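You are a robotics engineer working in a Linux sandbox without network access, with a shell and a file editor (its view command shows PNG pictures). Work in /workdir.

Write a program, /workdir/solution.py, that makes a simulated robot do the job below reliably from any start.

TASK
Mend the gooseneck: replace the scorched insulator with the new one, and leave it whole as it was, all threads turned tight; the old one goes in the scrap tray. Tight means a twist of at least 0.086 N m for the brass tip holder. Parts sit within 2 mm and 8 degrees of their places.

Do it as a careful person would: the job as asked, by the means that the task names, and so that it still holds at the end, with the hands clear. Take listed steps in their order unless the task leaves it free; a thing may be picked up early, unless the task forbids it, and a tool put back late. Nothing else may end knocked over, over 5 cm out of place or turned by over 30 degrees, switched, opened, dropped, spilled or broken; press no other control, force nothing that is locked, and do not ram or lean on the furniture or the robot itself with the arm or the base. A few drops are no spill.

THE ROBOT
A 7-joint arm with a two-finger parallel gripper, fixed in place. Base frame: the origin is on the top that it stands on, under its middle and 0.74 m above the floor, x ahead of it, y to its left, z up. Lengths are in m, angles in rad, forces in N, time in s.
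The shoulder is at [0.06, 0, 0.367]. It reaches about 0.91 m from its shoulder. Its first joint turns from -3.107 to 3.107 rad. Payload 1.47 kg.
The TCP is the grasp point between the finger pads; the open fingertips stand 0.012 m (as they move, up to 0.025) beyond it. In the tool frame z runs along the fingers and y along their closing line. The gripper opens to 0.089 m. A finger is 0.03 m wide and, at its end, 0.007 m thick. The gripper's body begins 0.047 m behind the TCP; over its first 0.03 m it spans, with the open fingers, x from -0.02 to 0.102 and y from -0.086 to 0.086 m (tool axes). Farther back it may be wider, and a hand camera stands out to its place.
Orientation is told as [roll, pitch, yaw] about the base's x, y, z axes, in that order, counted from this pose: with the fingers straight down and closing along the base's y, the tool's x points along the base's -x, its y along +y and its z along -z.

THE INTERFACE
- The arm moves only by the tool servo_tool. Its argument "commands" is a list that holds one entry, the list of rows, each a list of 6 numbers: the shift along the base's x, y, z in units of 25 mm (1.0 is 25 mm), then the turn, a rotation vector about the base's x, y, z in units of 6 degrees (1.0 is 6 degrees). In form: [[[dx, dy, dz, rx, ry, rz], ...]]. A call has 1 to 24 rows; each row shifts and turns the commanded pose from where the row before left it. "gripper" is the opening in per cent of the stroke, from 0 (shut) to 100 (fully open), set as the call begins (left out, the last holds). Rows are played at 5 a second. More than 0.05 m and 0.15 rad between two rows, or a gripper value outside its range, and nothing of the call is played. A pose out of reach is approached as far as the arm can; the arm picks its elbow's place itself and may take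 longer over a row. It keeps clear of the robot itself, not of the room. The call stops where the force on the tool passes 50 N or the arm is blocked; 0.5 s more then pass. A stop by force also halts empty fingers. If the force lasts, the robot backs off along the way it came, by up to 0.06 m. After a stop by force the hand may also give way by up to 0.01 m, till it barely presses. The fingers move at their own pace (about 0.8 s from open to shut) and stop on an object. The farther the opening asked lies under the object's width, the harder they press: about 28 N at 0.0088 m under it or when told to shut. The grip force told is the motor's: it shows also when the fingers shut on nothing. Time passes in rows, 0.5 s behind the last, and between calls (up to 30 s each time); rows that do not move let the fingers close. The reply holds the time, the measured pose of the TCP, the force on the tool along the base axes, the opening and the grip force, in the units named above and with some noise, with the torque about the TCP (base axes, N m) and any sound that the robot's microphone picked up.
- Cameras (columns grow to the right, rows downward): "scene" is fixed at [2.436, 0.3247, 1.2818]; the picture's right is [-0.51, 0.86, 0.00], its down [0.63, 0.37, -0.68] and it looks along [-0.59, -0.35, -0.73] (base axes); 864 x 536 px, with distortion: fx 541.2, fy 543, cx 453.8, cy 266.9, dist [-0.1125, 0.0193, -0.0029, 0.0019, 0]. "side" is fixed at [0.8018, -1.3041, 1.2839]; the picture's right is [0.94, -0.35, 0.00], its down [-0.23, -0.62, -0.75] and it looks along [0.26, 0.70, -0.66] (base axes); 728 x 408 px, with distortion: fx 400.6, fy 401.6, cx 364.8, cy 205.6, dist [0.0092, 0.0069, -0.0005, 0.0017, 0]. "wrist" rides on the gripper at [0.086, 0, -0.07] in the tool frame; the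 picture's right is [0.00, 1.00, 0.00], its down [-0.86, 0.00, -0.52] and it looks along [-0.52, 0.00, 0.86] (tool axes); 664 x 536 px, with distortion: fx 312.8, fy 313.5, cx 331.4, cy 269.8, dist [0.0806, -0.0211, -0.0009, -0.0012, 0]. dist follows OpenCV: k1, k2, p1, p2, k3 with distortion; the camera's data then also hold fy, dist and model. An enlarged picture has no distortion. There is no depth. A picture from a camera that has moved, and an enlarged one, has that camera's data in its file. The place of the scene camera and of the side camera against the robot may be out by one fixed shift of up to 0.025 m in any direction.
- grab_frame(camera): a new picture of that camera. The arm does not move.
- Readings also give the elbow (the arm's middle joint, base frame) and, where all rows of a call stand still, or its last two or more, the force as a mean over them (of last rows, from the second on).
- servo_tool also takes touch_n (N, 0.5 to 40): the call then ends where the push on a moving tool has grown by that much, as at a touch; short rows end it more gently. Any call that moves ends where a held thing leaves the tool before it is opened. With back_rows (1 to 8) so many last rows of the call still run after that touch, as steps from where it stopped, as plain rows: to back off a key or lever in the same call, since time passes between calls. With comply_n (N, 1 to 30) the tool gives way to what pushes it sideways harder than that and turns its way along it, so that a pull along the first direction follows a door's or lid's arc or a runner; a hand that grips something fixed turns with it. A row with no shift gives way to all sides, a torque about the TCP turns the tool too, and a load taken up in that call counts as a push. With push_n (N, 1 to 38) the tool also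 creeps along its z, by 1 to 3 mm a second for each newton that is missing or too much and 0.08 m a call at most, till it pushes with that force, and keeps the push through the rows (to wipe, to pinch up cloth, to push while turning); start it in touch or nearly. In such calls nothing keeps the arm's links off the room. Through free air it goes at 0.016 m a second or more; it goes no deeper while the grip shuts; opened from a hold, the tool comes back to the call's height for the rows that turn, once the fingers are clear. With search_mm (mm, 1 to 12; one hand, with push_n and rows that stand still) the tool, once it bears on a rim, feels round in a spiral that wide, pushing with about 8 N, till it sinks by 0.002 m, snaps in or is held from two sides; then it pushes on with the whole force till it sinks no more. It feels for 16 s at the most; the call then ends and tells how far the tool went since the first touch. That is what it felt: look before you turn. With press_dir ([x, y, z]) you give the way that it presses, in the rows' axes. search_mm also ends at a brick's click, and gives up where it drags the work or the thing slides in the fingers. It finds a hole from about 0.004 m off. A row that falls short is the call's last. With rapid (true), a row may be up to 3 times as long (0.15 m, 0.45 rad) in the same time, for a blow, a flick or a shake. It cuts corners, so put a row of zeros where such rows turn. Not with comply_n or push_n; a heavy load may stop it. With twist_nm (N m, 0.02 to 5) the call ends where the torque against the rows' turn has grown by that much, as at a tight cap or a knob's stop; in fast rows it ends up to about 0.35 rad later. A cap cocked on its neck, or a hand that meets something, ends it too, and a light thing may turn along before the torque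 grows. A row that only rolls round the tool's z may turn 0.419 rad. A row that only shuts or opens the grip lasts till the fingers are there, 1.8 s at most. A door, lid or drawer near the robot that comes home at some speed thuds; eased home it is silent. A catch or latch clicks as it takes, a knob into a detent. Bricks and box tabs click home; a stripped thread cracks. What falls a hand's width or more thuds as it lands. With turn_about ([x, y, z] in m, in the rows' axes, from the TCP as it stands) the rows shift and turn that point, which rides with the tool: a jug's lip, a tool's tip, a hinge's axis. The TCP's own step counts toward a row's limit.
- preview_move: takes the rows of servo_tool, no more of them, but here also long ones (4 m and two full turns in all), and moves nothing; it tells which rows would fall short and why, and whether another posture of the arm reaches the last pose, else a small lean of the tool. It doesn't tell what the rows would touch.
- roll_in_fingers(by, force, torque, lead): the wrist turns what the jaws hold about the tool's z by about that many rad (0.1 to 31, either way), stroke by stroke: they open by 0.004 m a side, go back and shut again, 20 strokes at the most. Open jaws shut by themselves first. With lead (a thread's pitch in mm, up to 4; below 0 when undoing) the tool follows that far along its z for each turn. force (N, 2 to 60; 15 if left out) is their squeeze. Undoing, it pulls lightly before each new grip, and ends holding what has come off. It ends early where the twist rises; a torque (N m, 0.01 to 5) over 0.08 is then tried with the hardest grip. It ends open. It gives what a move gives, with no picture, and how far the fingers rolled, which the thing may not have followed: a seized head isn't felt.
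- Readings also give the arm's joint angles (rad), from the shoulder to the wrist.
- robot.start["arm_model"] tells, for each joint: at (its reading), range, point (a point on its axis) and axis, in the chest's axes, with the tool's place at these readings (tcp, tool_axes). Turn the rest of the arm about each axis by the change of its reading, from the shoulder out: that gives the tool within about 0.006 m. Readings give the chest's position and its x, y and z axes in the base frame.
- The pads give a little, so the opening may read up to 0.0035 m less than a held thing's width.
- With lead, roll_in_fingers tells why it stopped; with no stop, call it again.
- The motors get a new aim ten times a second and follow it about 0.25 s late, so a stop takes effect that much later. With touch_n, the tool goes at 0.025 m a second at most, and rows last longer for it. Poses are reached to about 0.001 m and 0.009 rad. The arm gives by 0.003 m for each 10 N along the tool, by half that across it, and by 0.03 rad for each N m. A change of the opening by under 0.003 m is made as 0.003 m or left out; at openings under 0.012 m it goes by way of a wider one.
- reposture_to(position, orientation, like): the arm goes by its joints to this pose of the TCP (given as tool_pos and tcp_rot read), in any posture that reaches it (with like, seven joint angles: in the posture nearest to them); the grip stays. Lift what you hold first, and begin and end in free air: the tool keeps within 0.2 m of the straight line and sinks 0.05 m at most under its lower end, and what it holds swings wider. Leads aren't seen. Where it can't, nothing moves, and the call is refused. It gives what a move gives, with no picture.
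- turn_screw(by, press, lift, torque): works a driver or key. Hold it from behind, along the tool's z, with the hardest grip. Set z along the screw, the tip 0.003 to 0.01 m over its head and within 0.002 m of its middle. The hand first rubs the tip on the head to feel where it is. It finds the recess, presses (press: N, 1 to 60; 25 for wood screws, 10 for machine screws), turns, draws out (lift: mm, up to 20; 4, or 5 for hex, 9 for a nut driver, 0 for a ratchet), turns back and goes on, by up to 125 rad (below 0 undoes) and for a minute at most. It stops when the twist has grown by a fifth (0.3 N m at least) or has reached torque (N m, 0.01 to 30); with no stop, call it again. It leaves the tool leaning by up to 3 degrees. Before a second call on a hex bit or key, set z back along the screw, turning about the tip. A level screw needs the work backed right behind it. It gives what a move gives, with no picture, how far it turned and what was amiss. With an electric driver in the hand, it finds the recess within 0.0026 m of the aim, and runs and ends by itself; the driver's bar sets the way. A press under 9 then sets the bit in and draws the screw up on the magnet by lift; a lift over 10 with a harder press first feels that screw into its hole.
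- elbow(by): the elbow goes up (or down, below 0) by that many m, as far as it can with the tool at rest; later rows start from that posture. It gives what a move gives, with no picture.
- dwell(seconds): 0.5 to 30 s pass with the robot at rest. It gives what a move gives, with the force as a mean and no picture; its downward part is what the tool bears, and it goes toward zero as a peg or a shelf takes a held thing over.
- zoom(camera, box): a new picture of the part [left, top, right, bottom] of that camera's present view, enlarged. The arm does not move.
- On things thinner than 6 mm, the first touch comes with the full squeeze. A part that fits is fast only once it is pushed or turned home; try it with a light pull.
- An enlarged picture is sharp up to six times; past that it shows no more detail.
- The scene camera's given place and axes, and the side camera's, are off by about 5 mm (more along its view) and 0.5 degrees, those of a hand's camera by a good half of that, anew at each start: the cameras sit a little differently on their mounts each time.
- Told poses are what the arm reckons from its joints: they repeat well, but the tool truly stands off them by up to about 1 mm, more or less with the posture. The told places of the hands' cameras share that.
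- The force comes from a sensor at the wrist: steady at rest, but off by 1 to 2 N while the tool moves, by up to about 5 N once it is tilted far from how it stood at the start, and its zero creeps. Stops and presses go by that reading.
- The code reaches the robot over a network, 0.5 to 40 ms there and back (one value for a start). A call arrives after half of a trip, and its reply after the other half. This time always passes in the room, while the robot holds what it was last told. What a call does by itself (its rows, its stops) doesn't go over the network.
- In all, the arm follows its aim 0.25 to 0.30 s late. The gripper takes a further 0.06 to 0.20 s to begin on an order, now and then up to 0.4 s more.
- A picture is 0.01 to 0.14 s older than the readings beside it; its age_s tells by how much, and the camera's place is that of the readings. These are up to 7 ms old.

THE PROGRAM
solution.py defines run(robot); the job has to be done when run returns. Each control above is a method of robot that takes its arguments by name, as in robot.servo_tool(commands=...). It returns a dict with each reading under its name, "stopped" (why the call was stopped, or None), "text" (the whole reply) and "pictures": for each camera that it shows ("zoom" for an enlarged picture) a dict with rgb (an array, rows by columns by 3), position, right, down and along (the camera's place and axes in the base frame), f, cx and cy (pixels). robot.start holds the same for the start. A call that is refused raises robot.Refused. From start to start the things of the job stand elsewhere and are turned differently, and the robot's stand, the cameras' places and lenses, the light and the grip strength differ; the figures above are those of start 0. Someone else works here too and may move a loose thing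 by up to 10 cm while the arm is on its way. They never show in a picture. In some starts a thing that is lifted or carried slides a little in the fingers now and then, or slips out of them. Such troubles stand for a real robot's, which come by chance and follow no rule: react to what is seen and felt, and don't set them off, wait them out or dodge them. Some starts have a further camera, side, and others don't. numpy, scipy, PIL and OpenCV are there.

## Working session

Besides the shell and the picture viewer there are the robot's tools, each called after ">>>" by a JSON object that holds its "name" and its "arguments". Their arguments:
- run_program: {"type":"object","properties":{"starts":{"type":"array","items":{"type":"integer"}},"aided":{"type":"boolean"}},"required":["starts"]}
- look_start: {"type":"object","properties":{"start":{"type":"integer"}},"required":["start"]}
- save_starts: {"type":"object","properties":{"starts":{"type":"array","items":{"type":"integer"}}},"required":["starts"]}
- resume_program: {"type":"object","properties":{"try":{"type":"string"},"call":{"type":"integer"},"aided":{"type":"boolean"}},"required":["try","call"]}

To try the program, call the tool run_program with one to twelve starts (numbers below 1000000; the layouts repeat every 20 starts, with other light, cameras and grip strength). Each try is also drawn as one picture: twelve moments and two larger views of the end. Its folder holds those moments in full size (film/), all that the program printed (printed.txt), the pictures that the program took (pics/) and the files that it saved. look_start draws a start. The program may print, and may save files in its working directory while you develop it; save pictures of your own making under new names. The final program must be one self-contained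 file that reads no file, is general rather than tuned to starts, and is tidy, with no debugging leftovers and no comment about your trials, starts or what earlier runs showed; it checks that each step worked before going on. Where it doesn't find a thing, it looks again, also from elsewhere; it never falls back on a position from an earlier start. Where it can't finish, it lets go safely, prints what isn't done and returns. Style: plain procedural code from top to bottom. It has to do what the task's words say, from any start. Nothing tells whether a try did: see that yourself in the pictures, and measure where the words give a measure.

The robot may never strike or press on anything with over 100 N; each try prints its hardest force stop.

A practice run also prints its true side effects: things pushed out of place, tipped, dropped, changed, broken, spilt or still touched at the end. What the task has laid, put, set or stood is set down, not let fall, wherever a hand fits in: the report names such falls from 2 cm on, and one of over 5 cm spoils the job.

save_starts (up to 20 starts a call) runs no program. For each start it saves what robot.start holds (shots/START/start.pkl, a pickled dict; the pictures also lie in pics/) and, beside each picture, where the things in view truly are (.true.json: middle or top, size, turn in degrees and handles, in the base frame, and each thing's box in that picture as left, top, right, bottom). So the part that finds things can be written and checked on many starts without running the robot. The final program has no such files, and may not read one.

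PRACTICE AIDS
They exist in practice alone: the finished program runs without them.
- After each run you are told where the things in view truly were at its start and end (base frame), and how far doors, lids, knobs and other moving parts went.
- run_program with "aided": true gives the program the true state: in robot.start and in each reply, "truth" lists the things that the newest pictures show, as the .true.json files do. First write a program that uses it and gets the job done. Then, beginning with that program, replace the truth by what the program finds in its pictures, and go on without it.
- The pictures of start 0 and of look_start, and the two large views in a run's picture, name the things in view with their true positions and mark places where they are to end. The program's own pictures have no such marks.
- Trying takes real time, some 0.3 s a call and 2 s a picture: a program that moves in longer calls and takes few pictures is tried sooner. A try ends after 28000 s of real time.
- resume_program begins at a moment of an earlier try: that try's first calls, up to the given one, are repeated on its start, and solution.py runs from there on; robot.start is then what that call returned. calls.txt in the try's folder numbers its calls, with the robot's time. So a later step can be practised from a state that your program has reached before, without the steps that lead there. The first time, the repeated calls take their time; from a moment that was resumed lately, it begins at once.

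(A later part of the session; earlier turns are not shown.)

```bash
cd /workdir; grep -v '^ *[0-9]* *[0-9.]* *\. ' runs/024_start0/log.txt | cut -c1-210 | grep -v " match " | head -150
```

```text
   0    0.0 survey
   0    0.0  find_plate_roughly
   0    0.0  = find_plate_roughly <[0.41  0.179 0.   ] z[0. 0. 1.] x6>  cpu 0.5
   0    0.0  find_torch
   4    8.6   see_neck 0.025
   5    8.6   = see_neck 0.867 neck [0.534  0.2045] yaw -175.5 TRUE -175.0 [0.53, 0.205, 0.138] cpu 0.2
   5    8.6  = find_torch None neck [0.534  0.2045] yaw -175.5 TRUE -175.0 [0.53, 0.205, 0.138] cpu 0.6
   5    8.6  calibrate
  23   25.5  = calibrate (view, view, view) neck [0.53  0.205] yaw -175.5 TRUE -175.0 [0.53, 0.205, 0.138] mount [-0.0017  0.0028 -0.0021] cpu 1.3
  23   25.5  map_bench (view, view, view)
  23   25.5   see_tray (view, view, view)
  23   25.5   = see_tray True <[0.665 0.287 0.   ] z[0. 0. 1.] x44> TRUE [0.672, 0.29, 0.015] 45.0 cpu 0.4
  23   25.5 search new insulator
  26   31.0  identify new insulator [0.4081 0.1194 0.01  ]
  27   31.0  = identify (0.832, <[0.4062 0.1176 0.    ] z[0. 0. 1.] x-131>)  cpu 0.1
  27   31.0 = search None  at <[0.4062 0.1176 0.    ] z[0. 0. 1.] x-131> ERR [ 0.2 -0.4  0. ] tilt 0 yaw -152.0 cpu 0.2
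  27   31.0 take_off gas shroud
  27   31.0  find gas shroud
  28   32.8   see_on_neck gas shroud
  29   32.8   = see_on_neck True  at <[0.5301 0.2049 0.104 ] z[0. 0. 1.] x-157> ERR [ 0.1 -0.1  0. ] tilt 0 yaw -175.0 cpu 0.2
  29   32.8  take gas shroud
  33   39.4   lift gas shroud
  35   42.9    see_held
  36   42.9    = see_held True hold <[-0.0003  0.0001  0.0442] z[-0.  0. -1.] x180> at <[0.5299 0.2048 0.182 ] z[ 0. -0.  1.] x-157> ERR [-0.  -0.2 -1. ] tilt 0 yaw -175.0 cpu 0.1
  36   42.9  place_on_bench
  36   42.9  = place_on_bench (<[0.5331 0.3233 0.0442] z[-0. -0. -1.] x34>, 0.045, [0.533 0.323 0.   ])  cpu 0.3
  36   42.9  set_down <[0.5331 0.3233 0.0442] z[-0. -0. -1.] x34> 0.045 [0.533 0.323 0.   ]
  37   48.6   see_held
  38   48.6   = see_held True hold <[-0.0003  0.0002  0.0442] z[ 0.  0. -1.] x180> at <[0.5335 0.3226 0.1823] z[0. 0. 1.] x-146> ERR [-0.4 -0.3 -0.7] tilt 0 yaw -164.0 cpu 0.1
  42   63.4  find gas shroud
  43   64.2   see_resting gas shroud
  44   64.2   = see_resting True  at <[0.5337 0.324  0.    ] z[0. 0. 1.] x-146> ERR [-0.3 -0.   0. ] tilt 0 yaw -163.0 cpu 0.1
  44   64.2 take_off gas diffuser
  44   64.2  find gas diffuser
  45   65.8   see_on_neck gas diffuser
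  46   65.8   = see_on_neck True  at <[0.5302 0.2048 0.128 ] z[0. 0. 1.] x-157> ERR [ 0.2 -0.2  0. ] tilt 0 yaw -175.0 cpu 0.2
  46   65.8  take gas diffuser
  51   72.3   lift gas diffuser
  53   75.4    see_held
  54   75.4    = see_held True hold <[-0.      0.0002  0.0299] z[-0.  0. -1.] x-180> at <[0.5295 0.2042 0.1809] z[ 0. -0.  1.] x-157> ERR [-0.5 -0.8 -1.1] tilt 0 yaw -175.0 cpu 0.1
  54   75.4  place_on_bench
  54   75.4  = place_on_bench (<[0.4279 0.3232 0.0299] z[-0. -0. -1.] x41>, 0.037, [0.428 0.323 0.   ])  cpu 0.2
  54   75.4  set_down <[0.4279 0.3232 0.0299] z[-0. -0. -1.] x41> 0.037 [0.428 0.323 0.   ]
  55   82.5   see_held
  56   82.5   = see_held True hold <[-0.      0.0002  0.0299] z[-0.  0. -1.] x-180> at <[0.4278 0.3232 0.1822] z[-0. -0.  1.] x-139> ERR [-0.2 -0.8 -0.8] tilt 0 yaw -157.0 cpu 0.1
  60   97.6  find gas diffuser
  61   98.3   see_resting gas diffuser
  62   98.3   = see_resting True  at <[0.4285 0.3235 0.    ] z[0. 0. 1.] x-139> ERR [ 0.5 -0.5  0. ] tilt 0 yaw -157.0 cpu 0.1
  62   98.3 take_off tip holder
  62   98.3  find tip holder
  63  100.1   see_on_neck tip holder
  64  100.1   = see_on_neck True  at <[0.5303 0.2048 0.114 ] z[0. 0. 1.] x-144> ERR [ 0.3 -0.2  0. ] tilt 0 yaw -175.0 cpu 0.4
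  64  100.1  unscrew
 124  194.7   MOVED brass tip holder [0.53, 0.205, 0.147] -> [0.53, 0.205, 0.152] tilt 0
 124  194.7   lift tip holder
 125  196.5    see_held
 126  196.5    = see_held True hold <[-0.0004  0.0002  0.0298] z[ 0.  0. -1.] x-120> at <[0.5297 0.2041 0.1353] z[0. 0. 1.] x-144> ERR [-0.3 -0.8 -0.7] tilt 0 yaw -175.0 cpu 0.2
 126  196.5  place_on_bench
 126  196.5  = place_on_bench (<[0.5123 0.1128 0.0298] z[ 0. -0. -1.] x-78>, 0.035, [0.512 0.113 0.   ])  cpu 0.3
 126  196.5  set_down <[0.5123 0.1128 0.0298] z[ 0. -0. -1.] x-78> 0.035 [0.512 0.113 0.   ]
 127  201.9   see_held
 128  201.9   = see_held True hold <[-0.0003  0.0002  0.0297] z[ 0.  0. -1.] x-120> at <[0.5123 0.1122 0.1353] z[-0.   -0.01  1.  ] x43> ERR [-0.8  0.1 -0.7] tilt 0 yaw 12.0 cpu 0.1
 132  215.0  find tip holder
 133  218.0   see_resting tip holder
 134  218.0   = see_resting True  at <[0.5121 0.1123 0.    ] z[0. 0. 1.] x103> ERR [0.1 0.3 0. ] tilt 0 yaw 12.0 cpu 0.4
 134  218.0 scrap scorched insulator
 134  218.0  find_tray
 137  221.6   see_tray (view)
 137  221.6   = see_tray True <[0.671 0.29  0.   ] z[0. 0. 1.] x45> TRUE [0.672, 0.29, 0.015] 45.0 cpu 0.3
 137  221.6  find scorched insulator
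 138  223.6   see_on_neck scorched insulator
 139  223.6   = see_on_neck True  at <[0.5302 0.2047 0.1   ] z[0. 0. 1.] x-157> ERR [ 0.2 -0.3  0. ] tilt 0 yaw -175.0 cpu 0.1
 139  223.6  take scorched insulator
 143  230.7   lift scorched insulator
 145  233.4    see_held
 146  233.4    = see_held True hold <[-0.0002  0.0002  0.0314] z[ 0.  0. -1.] x180> at <[0.5296 0.2047 0.134 ] z[ 0. -0.  1.] x-157> ERR [-0.4 -0.4 -1. ] tilt 0 yaw -175.0 cpu 0.1
 146  233.4  find_tray
 149  243.9   see_tray (view)
 149  243.9   = see_tray True <[0.671 0.29  0.   ] z[0. 0. 1.] x45> TRUE [0.672, 0.29, 0.015] 45.0 cpu 0.3
 149  243.9  place_in_tray
 149  243.9  = place_in_tray (<[0.6713 0.2901 0.0355] z[ 0.  0. -1.] x-20>, 0.036, [0.671 0.29  0.004])  cpu 0.1
 149  243.9  set_down <[0.6713 0.2901 0.0355] z[ 0.  0. -1.] x-20> 0.036 [0.671 0.29  0.004]
 150  248.3   see_held
 151  248.3   = see_held True hold <[-0.0003  0.0001  0.0315] z[ 0.    0.01 -1.  ] x180> at <[0.671  0.2903 0.1349] z[-0.01 -0.    1.  ] x160> ERR [-0.  -0.8 -1.1] tilt 0 yaw 142.0 cpu 0.1
 155  261.2  find_tray
 158  264.1   see_tray (view)
 158  264.1   = see_tray True <[0.671 0.29  0.   ] z[0. 0. 1.] x45> TRUE [0.672, 0.29, 0.015] 45.0 cpu 0.3
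 158  264.1  find scorched insulator
 159  265.4   see_resting scorched insulator
 160  265.4   = see_resting True  at <[0.6712 0.2905 0.004 ] z[0. 0. 1.] x160> ERR [-0.8 -0.5  0. ] tilt 0 yaw 142.0 cpu 0.1
 160  265.4 put_on new insulator
 160  265.4  find new insulator
 161  268.0   see_resting new insulator
 162  268.0   = see_resting True  at <[0.4053 0.1181 0.    ] z[0. 0. 1.] x-131> ERR [-0.7  0.1  0. ] tilt 0 yaw -152.0 cpu 0.1
 162  268.0  take new insulator
 169  283.4   see_resting new insulator
 170  283.4   = see_resting True  at <[0.4053 0.1175 0.    ] z[0. 0. 1.] x-131> ERR [-0.7 -0.5  0. ] tilt 0 yaw -152.0 cpu 0.1
 171  284.6   lift new insulator
 173  289.1    see_held
 174  289.1    = see_held True hold <[0.0002 0.0002 0.031 ] z[-0.  0. -1.] x45> at <[0.4057 0.1186 0.1345] z[-0. -0.  1.] x-131> ERR [-0.3 -0.4 -0.5] tilt 0 yaw -153.0 cpu 0.1
 174  289.1  lower_onto_neck
 175  296.7   see_held
 176  296.7   = see_held True hold <[0.0002 0.0002 0.031 ] z[-0.  0. -1.] x45> at <[0.5318 0.2396 0.1338] z[-0.01 -0.    1.  ] x-136> ERR [-0.3 -0.4 -0.2] tilt 0 yaw -158.0 cpu 0.1
 176  296.7   see_neck
 177  296.7   = see_neck 0.756 neck [0.5303 0.2048] yaw -175.5 TRUE -175.0 None cpu 0.1
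 185  306.4   MOVED new insulator [0.531, 0.205, 0.12] -> [0.53, 0.205, 0.107] tilt 0
 185  306.4  find new insulator
 187  311.8   see_on_neck new insulator
 188  311.8   = see_on_neck True  at <[0.5299 0.2048 0.1   ] z[0. 0. 1.] x-136> ERR [-0.1 -0.2  0. ] tilt 0 yaw -161.0 cpu 0.2
 188  311.8 put_on tip holder
 188  311.8  find tip holder
 189  313.3   see_resting tip holder
 190  313.3   = see_resting True  at <[0.5123 0.1117 0.    ] z[0. 0. 1.] x103> ERR [ 0.3 -0.3  0. ] tilt 0 yaw 12.0 cpu 0.4
 190  313.3  take tip holder
 197  328.6   see_resting tip holder
 198  328.6   = see_resting True  at <[0.5118 0.1115 0.    ] z[0. 0. 1.] x103> ERR [-0.2 -0.5 -0. ] tilt 0 yaw 12.0 cpu 0.4
 199  330.3   lift tip holder
 201  334.8    see_held
 202  334.8    = see_held True hold <[0.0006 0.0002 0.0281] z[-0.  0. -1.] x180> at <[0.5124 0.1119 0.1366] z[-0.01 -0.    1.  ] x103> ERR [-0.8 -0.1 -0.4] tilt 0 yaw 12.0 cpu 0.1
 202  334.8  lower_onto_neck
 204  341.5   see_held
 205  341.5   = see_held True hold <[0.0007 0.0002 0.028 ] z[-0.  0. -1.] x180> at <[0.5551 0.1831 0.1362] z[-0.  0.  1.] x-42> ERR [ 0.1  0.2 -0.8] tilt 0 yaw -132.0 cpu 0.2
 205  341.5   see_neck
 206  341.5   = see_neck 0.672 neck [0.5295 0.205 ] yaw -175.5 TRUE -175.0 [0.53, 0.205, 0.107] cpu 0.2
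 217  359.1  find tip holder
 219  364.4   see_on_neck tip holder
 220  364.4    MOVED brass tip holder [0.555, 0.183, 0.165] -> [0.53, 0.205, 0.146] tilt 0
 220  364.4   = see_on_neck True  at <[0.5299 0.2045 0.1177] z[ 0. -0.  1.] x89> ERR [-0.1 -0.5 -0.3] tilt 0 yaw -1.0 cpu 0.4
 220  364.4  screw_tight
 348  543.0 PRINT Trying again: the tip holder does not get tight.
 348  543.0 free_hand
 351  548.1 put_on tip holder
 351  548.1  find tip holder
 352  551.2   see_on_neck tip holder
 353  551.2   = see_on_neck True  at <[0.53   0.2046 0.114 ] z[0. 0. 1.] x-60> ERR [ 0.  -0.4  0. ] tilt 0 yaw -150.0 cpu 0.5
 353  551.2  screw_tight
 416  617.6  find tip holder
 418  622.5   see_on_neck tip holder
 419  622.5   = see_on_neck True  at <[0.5299 0.2044 0.114 ] z[0. 0. 1.] x-66> ERR [-0.1 -0.6  0. ] tilt 0 yaw -157.0 cpu 0.5
 419  622.5 put_on gas diffuser
 419  622.5  find gas diffuser
 420  624.7   see_resting gas diffuser
 421  624.7   = see_resting True  at <[0.4281 0.3236 0.    ] z[0. 0. 1.] x-139> ERR [ 0.1 -0.4  0. ] tilt 0 yaw -157.0 cpu 0.1
 421  624.7  take gas diffuser
 428  637.4   see_resting gas diffuser
 429  637.4   = see_resting True  at <[0.4285 0.3234 0.    ] z[0. 0. 1.] x-139> ERR [ 0.5 -0.6  0. ] tilt 0 yaw -157.0 cpu 0.1
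 430  638.6   lift gas diffuser
 432  643.9    see_held
 433  643.9    = see_held True hold <[0.0005 0.0002 0.029 ] z[ 0.  0. -1.] x-180> at <[0.4282 0.3237 0.1831] z[ 0. -0.  1.] x-139> ERR [ 0.2 -0.3 -0.9] tilt 0 yaw -156.0 cpu 0.1
 433  643.9  lower_onto_neck
```

```bash
cd /workdir; awk '/lower_onto_neck/{c++} c==2' runs/024_start0/log.txt | cut -c1-230 | head -90
```

```text
 202  334.8  lower_onto_neck
 203  340.2   . 24 {'touch_n': 5} p [0.5506, 0.1746, 0.1644] r [0.002, -0.004, -1.149] F [0.0, 0.5, -0.2] Tz -0.01 g 0.0168 j7 -1.234  
 204  341.5   . 3 {'touch_n': 5} p [0.5554, 0.1826, 0.1642] r [0.002, -0.003, -0.728] F [0.6, 0.1, 0.0] Tz -0.01 g 0.0168 j7 -1.604  
 204  341.5   see_held
 205  341.5    match tip holder 0.64 <[0.5546 0.1836 0.1364] z[-0.  0.  1.] x-41>
 205  341.5   = see_held True hold <[0.0007 0.0002 0.028 ] z[-0.  0. -1.] x180> at <[0.5551 0.1831 0.1362] z[-0.  0.  1.] x-42> ERR [ 0.1  0.2 -0.8] tilt 0 yaw -132.0 cpu 0.2
 205  341.5   see_neck
 206  341.5    match new insulator 0.67 <[0.5292 0.205  0.1   ] z[0. 0. 1.] x-136>
 206  341.5   = see_neck 0.672 neck [0.5295 0.205 ] yaw -175.5 TRUE -175.0 [0.53, 0.205, 0.107] cpu 0.2
 207  343.8   . 2 {'touch_n': 5} p [0.5286, 0.206, 0.1643] r [0.002, -0.003, -0.728] F [0.4, -0.1, -0.3] Tz 0.0 g 0.0168 j7 -1.539  
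 208  344.6   . 1 {'touch_n': 5} p [0.5284, 0.2055, 0.157] r [0.002, -0.003, -0.728] F [0.3, 0.1, -0.5] Tz 0.0 g 0.0168 j7 -1.531  
 209  345.4   . 1  p [0.5298, 0.2052, 0.1566] r [0.002, -0.003, -0.728] F [0.2, 0.2, -0.3] Tz -0.01 g 0.0168 j7 -1.532  
 210  346.1   . 1  p [0.5305, 0.204, 0.1561] r [0.002, -0.003, -0.729] F [0.3, 0.0, -0.4] Tz -0.01 g 0.0168 j7 -1.534  
 211  346.8   . 1  p [0.5291, 0.2044, 0.1572] r [0.002, -0.003, -0.728] F [0.3, -0.1, -0.1] Tz 0.0 g 0.0168 j7 -1.534  
 212  347.6   . 1  p [0.5302, 0.2047, 0.157] r [0.002, -0.003, -0.729] F [0.3, -0.1, -0.1] Tz 0.0 g 0.0168 j7 -1.534  
 213  349.5   . 7 {'touch_n': 4} p [0.5302, 0.2043, 0.1465] r [0.002, -0.003, -0.729] F [0.5, 0.4, 0.4] Tz -0.02 g 0.0168 j7 -1.522 stopped in row 7: the force on the tool changed by as much a 
 214  350.6   . 3 {'push_n': 3} p [0.5302, 0.2043, 0.1465] r [0.002, -0.003, -0.729] F [-0.6, -0.3, 3.0] Tz -0.01 g 0.0168 j7 -1.522  
 215  355.9   . 24 {'twist_nm': 0.1} p [0.5298, 0.2049, 0.1462] r [0.002, -0.002, 2.242] F [1.4, -1.9, 3.1] Tz -0.02 g 0.0168 j7 1.445  
 216  357.5   . 5 {'twist_nm': 0.1} p [0.5302, 0.205, 0.1461] r [0.0, -0.002, 1.555] F [1.2, -2.5, 2.8] Tz 0.0 g 0.0168 j7 2.07  
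 217  359.1   . 1 {'gripper': np.float64(39.414)} p [0.5301, 0.205, 0.146] r [0.0, -0.002, 1.553] F [0.4, 0.0, 0.2] Tz -0.01 g 0.0353 j7 2.07  
 217  359.1  find tip holder
 218  360.8   . 6  p [0.5294, 0.2065, 0.2137] r [0.0, -0.002, 1.553] F [0.1, -0.1, 0.1] Tz -0.01 g 0.0353 j7 2.046  
 219  364.4   . 15  p [0.5304, 0.2044, 0.2142] r [-0.004, -0.002, -2.726] F [0.6, 0.1, 0.2] Tz 0.0 g 0.0353 j7 0.106  
 219  364.4   see_on_neck tip holder
 220  364.4    MOVED brass tip holder [0.555, 0.183, 0.165] -> [0.53, 0.205, 0.146] tilt 0
 220  364.4    match tip holder 0.75 <[0.5299 0.2045 0.1177] z[ 0. -0.  1.] x89>
 220  364.4   = see_on_neck True  at <[0.5299 0.2045 0.1177] z[ 0. -0.  1.] x89> ERR [-0.1 -0.5 -0.3] tilt 0 yaw -1.0 cpu 0.4
 220  364.4  screw_tight
 221  367.1   . 9  p [0.5305, 0.2039, 0.2143] r [-0.002, -0.002, -1.577] F [0.5, 0.2, 0.4] Tz -0.01 g 0.0353 j7 -0.972  
 222  367.9   . 1 {'gripper': np.float64(39.414)} p [0.5308, 0.2036, 0.2146] r [0.0, -0.002, -1.579] F [0.5, 0.3, 0.1] Tz 0.0 g 0.0353 j7 -0.97  
 223  371.2   . 4 {'touch_n': 5} p [0.5301, 0.2037, 0.1449] r [-0.002, -0.003, -1.579] F [0.8, 0.2, 0.2] Tz 0.0 g 0.0353 j7 -0.892  
 224  371.9   . 1  p [0.5309, 0.2052, 0.145] r [0.0, -0.002, -1.579] F [0.5, 0.1, 0.0] Tz 0.0 g 0.0353 j7 -0.888  
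 225  372.7   . 1  p [0.5297, 0.2041, 0.1447] r [-0.002, -0.002, -1.579] F [0.4, 0.1, 0.0] Tz 0.0 g 0.0353 j7 -0.89  
 226  373.4   . 1  p [0.5298, 0.2042, 0.1448] r [-0.002, -0.002, -1.579] F [0.5, 0.1, -0.1] Tz 0.0 g 0.0353 j7 -0.89  
 227  374.6   . 3  p [0.5298, 0.2042, 0.1448] r [-0.002, -0.002, -1.579] F [0.5, 0.2, 0.1] Tz 0.0 g 0.0353 j7 -0.89  
 228  375.7   . 1 {'gripper': 0.0} p [0.53, 0.2042, 0.1448] r [-0.002, -0.002, -1.579] F [0.9, 0.2, 0.0] Tz 0.0 g 0.0168 j7 -0.89  
 229  381.2   . 21 {'twist_nm': 0.1} p [0.5299, 0.2046, 0.1443] r [-0.002, -0.002, 1.885] F [1.3, 0.5, -0.1] Tz -0.02 g 0.0168 j7 1.67  
 230  382.4   . 3  p [0.5299, 0.2046, 0.1443] r [-0.002, -0.002, 1.885] F [1.3, 0.4, 0.0] Tz -0.02 g 0.0168 j7 1.67  
 231  384.1   . 1 {'gripper': 31.532} p [0.5298, 0.2041, 0.1449] r [-0.002, -0.002, 1.885] F [0.5, 0.2, 0.1] Tz -0.01 g 0.0283 j7 1.67  
 232  386.4   . 9  p [0.5304, 0.2042, 0.1447] r [-0.003, -0.005, -1.257] F [0.3, -0.3, -0.5] Tz 0.0 g 0.0283 j7 -1.182  
 233  387.2   . 1  p [0.5302, 0.2042, 0.1445] r [-0.005, -0.005, -1.26] F [0.6, 0.4, 0.0] Tz -0.01 g 0.0283 j7 -1.178  
 234  388.3   . 3  p [0.5302, 0.2041, 0.1445] r [-0.005, -0.005, -1.26] F [0.5, 0.1, 0.0] Tz 0.0 g 0.0283 j7 -1.178  
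 235  389.5   . 1 {'gripper': 0.0} p [0.5302, 0.2041, 0.1445] r [-0.005, -0.005, -1.26] F [0.3, 0.3, 0.0] Tz -0.01 g 0.0168 j7 -1.178  
 236  395.4   . 23 {'twist_nm': 0.1} p [0.5297, 0.2047, 0.144] r [-0.005, -0.004, 1.883] F [1.5, 1.2, 0.0] Tz -0.02 g 0.0168 j7 1.667  
 237  397.3   . 3  p [0.5297, 0.2046, 0.144] r [-0.005, -0.006, 1.885] F [1.0, 2.2, -2.1] Tz -0.01 g 0.0168 j7 1.665  
 238  399.3   . 1 {'gripper': 31.532} p [0.53, 0.2043, 0.1444] r [-0.005, -0.005, 1.876] F [0.7, 0.3, 0.2] Tz 0.0 g 0.0283 j7 1.672  
 239  401.8   . 9  p [0.5304, 0.2044, 0.1448] r [0.0, -0.003, -1.258] F [0.5, 0.3, 0.3] Tz 0.0 g 0.0283 j7 -1.185  
 240  402.5   . 1  p [0.5302, 0.2045, 0.1447] r [0.0, -0.003, -1.26] F [0.5, 0.1, 0.1] Tz -0.01 g 0.0283 j7 -1.183  
 241  403.6   . 3  p [0.5302, 0.2045, 0.1447] r [0.0, -0.003, -1.26] F [0.3, 0.3, 0.1] Tz 0.0 g 0.0283 j7 -1.183  
 242  404.8   . 1 {'gripper': 0.0} p [0.53, 0.2045, 0.1447] r [-0.002, -0.003, -1.26] F [0.4, -0.1, 0.2] Tz -0.01 g 0.0168 j7 -1.183  
 243  410.7   . 23 {'twist_nm': 0.1} p [0.5299, 0.2047, 0.1442] r [-0.001, -0.004, 1.88] F [1.3, 0.7, -0.1] Tz -0.02 g 0.0168 j7 1.686  
 244  411.9   . 3  p [0.5299, 0.2047, 0.1442] r [-0.001, -0.004, 1.88] F [1.0, 0.6, 0.0] Tz -0.02 g 0.0168 j7 1.684  
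 245  413.8   . 1 {'gripper': 31.532} p [0.5297, 0.2044, 0.1449] r [-0.001, -0.004, 1.88] F [0.5, 0.0, 0.0] Tz -0.01 g 0.0283 j7 1.684  
 246  416.1   . 9  p [0.5298, 0.2043, 0.1453] r [0.002, -0.003, -1.26] F [0.4, 0.1, 0.2] Tz -0.02 g 0.0283 j7 -1.187  
 247  416.9   . 1  p [0.5297, 0.2042, 0.1452] r [0.002, -0.003, -1.264] F [0.4, -0.1, 0.0] Tz -0.02 g 0.0283 j7 -1.183  
 248  418.0   . 3  p [0.5297, 0.2042, 0.1452] r [0.002, -0.003, -1.265] F [0.7, 0.2, 0.2] Tz -0.02 g 0.0283 j7 -1.183  
 249  419.1   . 1 {'gripper': 0.0} p [0.53, 0.2042, 0.1452] r [0.002, -0.003, -1.265] F [1.4, 0.6, 0.0] Tz -0.03 g 0.0168 j7 -1.182  
 250  424.7   . 23 {'twist_nm': 0.1} p [0.5299, 0.2046, 0.1449] r [-0.002, -0.004, 1.88] F [1.0, -0.3, 0.1] Tz -0.01 g 0.0168 j7 1.682  
 251  425.8   . 3  p [0.5299, 0.2046, 0.1449] r [-0.002, -0.004, 1.882] F [1.1, -0.1, 0.2] Tz -0.02 g 0.0168 j7 1.681  
 252  427.0   . 1 {'gripper': 31.532} p [0.5299, 0.2046, 0.1448] r [-0.002, -0.004, 1.882] F [0.7, -0.2, 0.2] Tz 0.0 g 0.0283 j7 1.681  
 253  429.4   . 9  p [0.5297, 0.2039, 0.1441] r [-0.002, -0.005, -1.269] F [0.6, -0.3, -0.2] Tz -0.01 g 0.0283 j7 -1.162  
 254  430.1   . 1  p [0.5299, 0.2042, 0.1448] r [0.0, -0.004, -1.26] F [0.3, 0.1, 0.1] Tz -0.01 g 0.0283 j7 -1.169  
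 255  431.3   . 3  p [0.5298, 0.2042, 0.1447] r [0.0, -0.004, -1.26] F [0.4, 0.1, -0.1] Tz -0.02 g 0.0283 j7 -1.169  
 256  432.4   . 1 {'gripper': 0.0} p [0.5301, 0.2042, 0.1447] r [0.0, -0.004, -1.262] F [1.1, 0.3, 0.3] Tz -0.02 g 0.0168 j7 -1.169  
 257  438.4   . 23 {'twist_nm': 0.1} p [0.53, 0.2047, 0.1439] r [0.0, -0.003, 1.88] F [2.0, 0.9, -0.2] Tz -0.02 g 0.0168 j7 1.676  
 258  440.3   . 3  p [0.53, 0.2047, 0.1439] r [0.0, -0.003, 1.881] F [2.3, 1.0, -2.5] Tz -0.02 g 0.0168 j7 1.676  
 259  442.2   . 1 {'gripper': 31.532} p [0.5298, 0.2048, 0.1449] r [0.0, -0.004, 1.873] F [0.6, 0.1, -0.1] Tz 0.0 g 0.0283 j7 1.684  
 260  444.8   . 10  p [0.5299, 0.2039, 0.1451] r [0.002, -0.003, -1.255] F [0.4, 0.1, 0.1] Tz -0.01 g 0.0283 j7 -1.182  
 261  445.5   . 1  p [0.5299, 0.2036, 0.1428] r [0.0, 0.004, -1.259] F [0.6, 0.7, 0.7] Tz 0.0 g 0.0283 j7 -1.183  
 262  446.7   . 3  p [0.53, 0.2033, 0.1426] r [-0.002, 0.005, -1.259] F [0.6, 0.0, 0.2] Tz -0.01 g 0.0283 j7 -1.187  
 263  447.8   . 1 {'gripper': 0.0} p [0.5303, 0.2034, 0.1427] r [0.0, 0.007, -1.258] F [1.7, 0.2, -0.1] Tz -0.01 g 0.0168 j7 -1.187  
 264  453.0   . 23 {'twist_nm': 0.1} p [0.5296, 0.2053, 0.1419] r [-0.004, 0.005, 1.881] F [-0.5, 2.2, 0.0] Tz 0.01 g 0.0168 j7 1.679  
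 265  454.1   . 3  p [0.5296, 0.2053, 0.1419] r [-0.004, 0.005, 1.881] F [-0.8, 2.2, 0.0] Tz 0.0 g 0.0168 j7 1.679  
 266  455.0   . 1 {'gripper': 31.532} p [0.5296, 0.2038, 0.1424] r [-0.004, 0.005, 1.881] F [0.8, 0.1, 0.2] Tz -0.01 g 0.0283 j7 1.676  
 267  457.4   . 9  p [0.5303, 0.2036, 0.1423] r [-0.002, 0.005, -1.253] F [0.5, 0.3, -0.2] Tz -0.01 g 0.0283 j7 -1.196  
 268  458.1   . 1  p [0.5305, 0.2036, 0.1424] r [-0.001, 0.005, -1.26] F [0.8, 0.2, -0.1] Tz 0.0 g 0.0283 j7 -1.192  
 269  459.3   . 3  p [0.5305, 0.2036, 0.1424] r [-0.001, 0.005, -1.26] F [0.5, 0.0, -0.3] Tz 0.0 g 0.0283 j7 -1.192  
 270  460.4   . 1 {'gripper': 0.0} p [0.5303, 0.2035, 0.1424] r [-0.001, 0.005, -1.26] F [0.1, 0.1, 0.1] Tz 0.0 g 0.0168 j7 -1.192  
 271  465.2   . 23 {'twist_nm': 0.1} p [0.5294, 0.2048, 0.1421] r [-0.005, 0.0, 2.278] F [-0.9, 0.9, -0.1] Tz -0.09 g 0.0168 j7 1.302 stopped in row 22: the torque grew by the amount asked; the  
 272  466.4   . 3  p [0.5294, 0.2048, 0.1421] r [-0.005, 0.0, 2.283] F [0.1, 0.2, 0.0] Tz -0.04 g 0.0168 j7 1.299  
 273  467.5   . 3  p [0.5294, 0.2048, 0.1421] r [-0.005, 0.0, 2.283] F [0.4, -0.1, -0.1] Tz -0.02 g 0.0168 j7 1.299  
 274  468.7   . 1 {'gripper': 31.532} p [0.5294, 0.2048, 0.1421] r [-0.005, 0.0, 2.283] F [0.5, 0.0, -0.1] Tz 0.0 g 0.0283 j7 1.299  
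 275  471.0   . 9  p [0.5304, 0.2044, 0.1427] r [-0.005, -0.002, -0.861] F [0.4, 0.2, -0.1] Tz 0.0 g 0.0283 j7 -1.56  
 276  471.8   . 1  p [0.5293, 0.2046, 0.1417] r [-0.003, -0.001, -0.857] F [0.8, 0.2, 0.3] Tz -0.01 g 0.0283 j7 -1.56  
 277  472.9   . 3  p [0.5294, 0.2045, 0.1417] r [-0.003, -0.002, -0.859] F [0.7, 0.2, 0.2] Tz -0.01 g 0.0283 j7 -1.56  
 278  474.2   . 1 {'gripper': 0.0} p [0.5296, 0.2047, 0.1418] r [-0.003, -0.002, -0.859] F [1.5, 0.6, 0.1] Tz -0.01 g 0.0168 j7 -1.56  
 279  475.1   . 24 {'twist_nm': 0.1} p [0.5296, 0.2047, 0.1418] r [-0.004, -0.002, -0.902] F [0.6, 0.8, 0.0] Tz -0.05 g 0.0168 j7 -1.522 stopped in row 2: the torque grew by the amount asked; the c 
 280  476.2   . 3  p [0.5296, 0.2047, 0.1418] r [-0.003, -0.002, -0.901] F [0.6, 0.5, 0.1] Tz -0.01 g 0.0168 j7 -1.522  
 281  477.4   . 3  p [0.5296, 0.2047, 0.1418] r [-0.003, -0.002, -0.901] F [0.5, 0.3, 0.2] Tz -0.01 g 0.0168 j7 -1.524  
 282  478.3   . 1 {'gripper': 31.532} p [0.5296, 0.2046, 0.1417] r [-0.003, -0.002, -0.901] F [0.5, 0.2, -0.1] Tz 0.01 g 0.0283 j7 -1.524  
```

```bash
cd /workdir; awk '$1>=283 && $1<=416' runs/024_start0/log.txt | grep "Tz" | sed -e 's/p \[[^,]*,[^,]*,/z/' -e 's/r \[[^,]*,[^,]*,/yaw/' | cut -c1-130 | awk '/twist|\. 3 /' | head -70; grep -A14 "^do 6" runs/021_start3/log.txt runs/021_start5/log.txt | cut -c1-200 | head -30
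```

```text
 285  480.9   . 3  z 0.1417] yaw -0.901] F [0.8, 0.2, 0.2] Tz 0.02 g 0.0283 j7 -1.524  
 287  482.9   . 24 {'twist_nm': 0.1} z 0.1417] yaw -0.937] F [0.0, -0.1, 0.8] Tz -0.08 g 0.0168 j7 -1.491 stopped in row 2: the to
 288  484.1   . 3  z 0.1417] yaw -0.936] F [0.1, 0.3, 0.3] Tz -0.03 g 0.0168 j7 -1.492  
 289  485.2   . 3  z 0.1417] yaw -0.936] F [0.2, 0.3, 0.3] Tz -0.02 g 0.0168 j7 -1.492  
 293  489.0   . 3  z 0.1417] yaw -0.936] F [0.5, 0.2, 0.2] Tz -0.01 g 0.0283 j7 -1.492  
 295  490.9   . 24 {'twist_nm': 0.1} z 0.1417] yaw -0.95] F [0.0, -0.5, 0.7] Tz -0.09 g 0.0168 j7 -1.48 stopped in row 2: the torq
 296  492.1   . 3  z 0.1417] yaw -0.946] F [0.2, -0.1, 0.3] Tz -0.04 g 0.0168 j7 -1.484  
 297  493.2   . 3  z 0.1417] yaw -0.946] F [0.4, -0.1, 0.3] Tz -0.02 g 0.0168 j7 -1.484  
 301  496.8   . 3  z 0.1416] yaw -0.946] F [0.4, 0.0, 0.3] Tz 0.0 g 0.0283 j7 -1.484  
 303  498.7   . 24 {'twist_nm': 0.1} z 0.1416] yaw -0.963] F [0.5, -0.4, 0.3] Tz -0.11 g 0.0168 j7 -1.468 stopped in row 2: the to
 304  499.9   . 3  z 0.1416] yaw -0.96] F [0.4, -0.3, 0.5] Tz -0.03 g 0.0168 j7 -1.471  
 305  501.0   . 3  z 0.1416] yaw -0.96] F [0.9, -0.6, 0.3] Tz -0.03 g 0.0168 j7 -1.471  
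 309  504.8   . 3  z 0.1416] yaw -0.96] F [0.8, 0.0, 0.4] Tz 0.01 g 0.0283 j7 -1.471  
 311  506.7   . 24 {'twist_nm': 0.1} z 0.1416] yaw -0.984] F [0.4, -0.2, 0.3] Tz -0.13 g 0.0168 j7 -1.45 stopped in row 2: the tor
 312  507.9   . 3  z 0.1416] yaw -0.981] F [0.6, -0.4, 0.1] Tz 0.0 g 0.0168 j7 -1.454  
 313  509.0   . 3  z 0.1416] yaw -0.981] F [0.8, -0.2, 0.1] Tz 0.0 g 0.0168 j7 -1.454  
 317  512.6   . 3  z 0.1415] yaw -0.981] F [0.7, 0.0, 0.3] Tz 0.01 g 0.0283 j7 -1.454  
 319  514.5   . 24 {'twist_nm': 0.1} z 0.1425] yaw -0.999] F [0.6, -0.1, 0.0] Tz -0.15 g 0.0168 j7 -1.44 stopped in row 2: the tor
 320  515.6   . 3  z 0.1425] yaw -0.995] F [0.4, -0.3, -0.2] Tz -0.04 g 0.0168 j7 -1.442  
 321  516.8   . 3  z 0.1425] yaw -0.995] F [1.0, -0.4, -0.1] Tz -0.01 g 0.0168 j7 -1.443  
 325  520.4   . 3  z 0.1425] yaw -0.995] F [0.2, 0.0, 0.1] Tz -0.01 g 0.0283 j7 -1.443  
 327  522.3   . 24 {'twist_nm': 0.1} z 0.1425] yaw -1.016] F [0.8, 0.4, 0.1] Tz -0.14 g 0.0168 j7 -1.424 stopped in row 2: the tor
 328  523.4   . 3  z 0.1425] yaw -1.012] F [0.7, -0.2, 0.4] Tz -0.04 g 0.0168 j7 -1.428  
 329  524.6   . 3  z 0.1425] yaw -1.01] F [0.6, -0.6, 0.3] Tz -0.01 g 0.0168 j7 -1.429  
 333  528.1   . 3  z 0.1424] yaw -1.01] F [0.6, 0.1, 0.2] Tz 0.01 g 0.0283 j7 -1.429  
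 335  530.1   . 24 {'twist_nm': 0.1} z 0.1424] yaw -1.03] F [0.9, 0.4, 0.3] Tz -0.11 g 0.0168 j7 -1.414 stopped in row 2: the torq
 336  531.2   . 3  z 0.1424] yaw -1.026] F [0.7, -0.2, 0.2] Tz -0.01 g 0.0168 j7 -1.415  
 337  532.4   . 3  z 0.1424] yaw -1.026] F [1.1, -0.4, 0.1] Tz -0.02 g 0.0168 j7 -1.415  
 341  536.1   . 3  z 0.1424] yaw -1.026] F [0.8, 0.2, 0.0] Tz 0.0 g 0.0283 j7 -1.415  
 343  538.1   . 24 {'twist_nm': 0.1} z 0.1423] yaw -1.047] F [0.5, 0.3, 0.0] Tz -0.22 g 0.0171 j7 -1.398 stopped in row 2: the tor
 344  539.2   . 3  z 0.1423] yaw -1.044] F [0.2, 0.0, 0.3] Tz -0.01 g 0.0171 j7 -1.401  
 345  540.4   . 3  z 0.1423] yaw -1.042] F [0.4, -0.1, 0.5] Tz -0.05 g 0.0171 j7 -1.403  
 361  563.4   . 3  z 0.1418] yaw -1.037] F [0.2, 0.1, 0.2] Tz -0.02 g 0.0353 j7 -1.403  
 363  565.3   . 24 {'twist_nm': 0.1} z 0.1416] yaw -1.058] F [-0.4, 0.1, 0.4] Tz -0.2 g 0.0171 j7 -1.388 stopped in row 2: the tor
 364  566.4   . 3  z 0.1416] yaw -1.053] F [0.4, -0.4, 0.5] Tz -0.08 g 0.0171 j7 -1.391  
 365  567.6   . 3  z 0.1416] yaw -1.053] F [0.2, 0.0, 0.6] Tz 0.04 g 0.0171 j7 -1.391  
 369  571.3   . 3  z 0.1414] yaw -1.053] F [0.5, 0.1, 0.2] Tz -0.01 g 0.0283 j7 -1.389  
 371  573.3   . 24 {'twist_nm': 0.1} z 0.1428] yaw -1.073] F [0.5, 0.0, 0.7] Tz -0.19 g 0.0171 j7 -1.374 stopped in row 2: the tor
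 372  574.4   . 3  z 0.1428] yaw -1.07] F [1.0, -0.5, 0.8] Tz -0.1 g 0.0171 j7 -1.379  
 373  575.6   . 3  z 0.1428] yaw -1.068] F [0.4, -0.5, 0.9] Tz -0.05 g 0.0171 j7 -1.379  
 377  579.3   . 3  z 0.1415] yaw -1.068] F [0.6, 0.1, 0.3] Tz -0.01 g 0.0283 j7 -1.379  
 379  581.3   . 24 {'twist_nm': 0.1} z 0.1415] yaw -1.089] F [0.7, 1.2, 0.4] Tz -0.25 g 0.0171 j7 -1.358 stopped in row 2: the tor
 380  582.4   . 3  z 0.1415] yaw -1.084] F [1.4, 1.1, 0.5] Tz -0.08 g 0.0171 j7 -1.361  
 381  583.6   . 3  z 0.1415] yaw -1.084] F [0.9, 0.8, 0.2] Tz -0.1 g 0.0171 j7 -1.363  
 385  587.1   . 3  z 0.1423] yaw -1.074] F [0.6, 0.2, 0.4] Tz 0.0 g 0.0283 j7 -1.375  
 387  589.1   . 24 {'twist_nm': 0.1} z 0.1422] yaw -1.105] F [1.0, 0.4, 0.2] Tz -0.23 g 0.0171 j7 -1.347 stopped in row 2: the tor
 388  590.2   . 3  z 0.1422] yaw -1.1] F [0.9, 0.2, 0.3] Tz -0.05 g 0.0171 j7 -1.353  
 389  591.4   . 3  z 0.1422] yaw -1.098] F [0.3, -0.3, 1.1] Tz -0.05 g 0.0171 j7 -1.354  
 393  595.0   . 3  z 0.1422] yaw -1.098] F [1.1, 0.1, 0.4] Tz 0.0 g 0.0283 j7 -1.354  
 395  596.9   . 24 {'twist_nm': 0.1} z 0.1422] yaw -1.12] F [0.6, 0.2, 0.4] Tz -0.22 g 0.0171 j7 -1.335 stopped in row 2: the torq
 396  598.0   . 3  z 0.1422] yaw -1.115] F [0.2, -0.3, 1.1] Tz -0.11 g 0.0171 j7 -1.339  
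 397  599.2   . 3  z 0.1422] yaw -1.115] F [1.3, 0.4, 0.3] Tz 0.05 g 0.0171 j7 -1.34  
 401  602.8   . 3  z 0.1422] yaw -1.115] F [0.6, 0.3, 0.1] Tz 0.0 g 0.0283 j7 -1.34  
 403  604.7   . 24 {'twist_nm': 0.1} z 0.1422] yaw -1.138] F [0.3, -1.4, 0.7] Tz -0.21 g 0.0171 j7 -1.319 stopped in row 2: the to
 404  605.9   . 3  z 0.1422] yaw -1.136] F [1.9, -1.5, 0.6] Tz -0.01 g 0.0171 j7 -1.321  
 405  607.0   . 3  z 0.1422] yaw -1.135] F [1.6, -2.6, 0.4] Tz -0.14 g 0.0171 j7 -1.321  
 409  610.6   . 3  z 0.1424] yaw -1.135] F [0.7, 0.1, 0.3] Tz 0.0 g 0.0283 j7 -1.319  
 411  612.5   . 24 {'twist_nm': 0.1} z 0.1423] yaw -1.149] F [1.1, -0.4, 0.3] Tz -0.15 g 0.0171 j7 -1.307 stopped in row 2: the to
 412  613.6   . 3  z 0.1423] yaw -1.149] F [1.7, 0.7, 0.3] Tz 0.07 g 0.0171 j7 -1.307  
 414  615.5   . 3  z 0.1423] yaw -1.178] F [0.4, 0.6, 0.2] Tz 0.14 g 0.0171 j7 -1.281  
 415  616.7   . 3  z 0.1423] yaw -1.18] F [0.7, 1.2, 0.1] Tz 0.19 g 0.0171 j7 -1.279  
runs/021_start3/log.txt:do 6 0.0166 [0.2324, 0.5194, 0.1383] [-0.3, -0.4, 0.7] -0.05 108.0 [0.114, 0.17] True
runs/021_start3/log.txt-    0.04 107.0
runs/021_start3/log.txt-    0.02 106.0
runs/021_start3/log.txt-    0.04 106.0
runs/021_start3/log.txt-    0.04 105.0
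runs/021_start3/log.txt-   HELD 259.6  gas diffuser [ 0.6 -1.8 20.6] tilt 0 gap 0.0182 tool [0.1236 0.5441 0.0286]
runs/021_start3/log.txt-grip gas diffuser 259.6 0.0182
runs/021_start3/log.txt-diff [0.2313, 0.5197, 0.1566] [0.23, 0.52, 0.136]
runs/021_start3/log.txt-   HELD 277.9  copper gas shroud [-0.6 -1.3 10.1] tilt 0 gap 0.0269 tool [0.1484 0.6304 0.0441]
runs/021_start3/log.txt-grip copper gas shroud 277.9 0.0269
runs/021_start3/log.txt-   SLID 285.3  copper gas shroud [-0.1 -1.1 10.9] tilt 2 gap 0.0269 tool [0.2321 0.5209 0.1719]
runs/021_start3/log.txt-   SLID 293.4  copper gas shroud [-1.4 -1.6  8.6] tilt 1 gap 0.0269 tool [0.2318 0.5221 0.1466]
runs/021_start3/log.txt-   heard snap 293.4
runs/021_start3/log.txt-shroud [0.2318, 0.5221, 0.1466] [-3.3, -7.4, 16.2] [0.23, 0.521, 0.138]
runs/021_start3/log.txt-[([0.23, 0.52, 0.138], -124.0, 0), ([0.23, 0.52, 0.136], -142.0, 0), ([0.23, 0.52, 0.142], 105.0, 0), ([0.27, 0.679, 0.011], -130.0, 0), ([0.23, 0.52, 0.107], 22.0, 0)]
```

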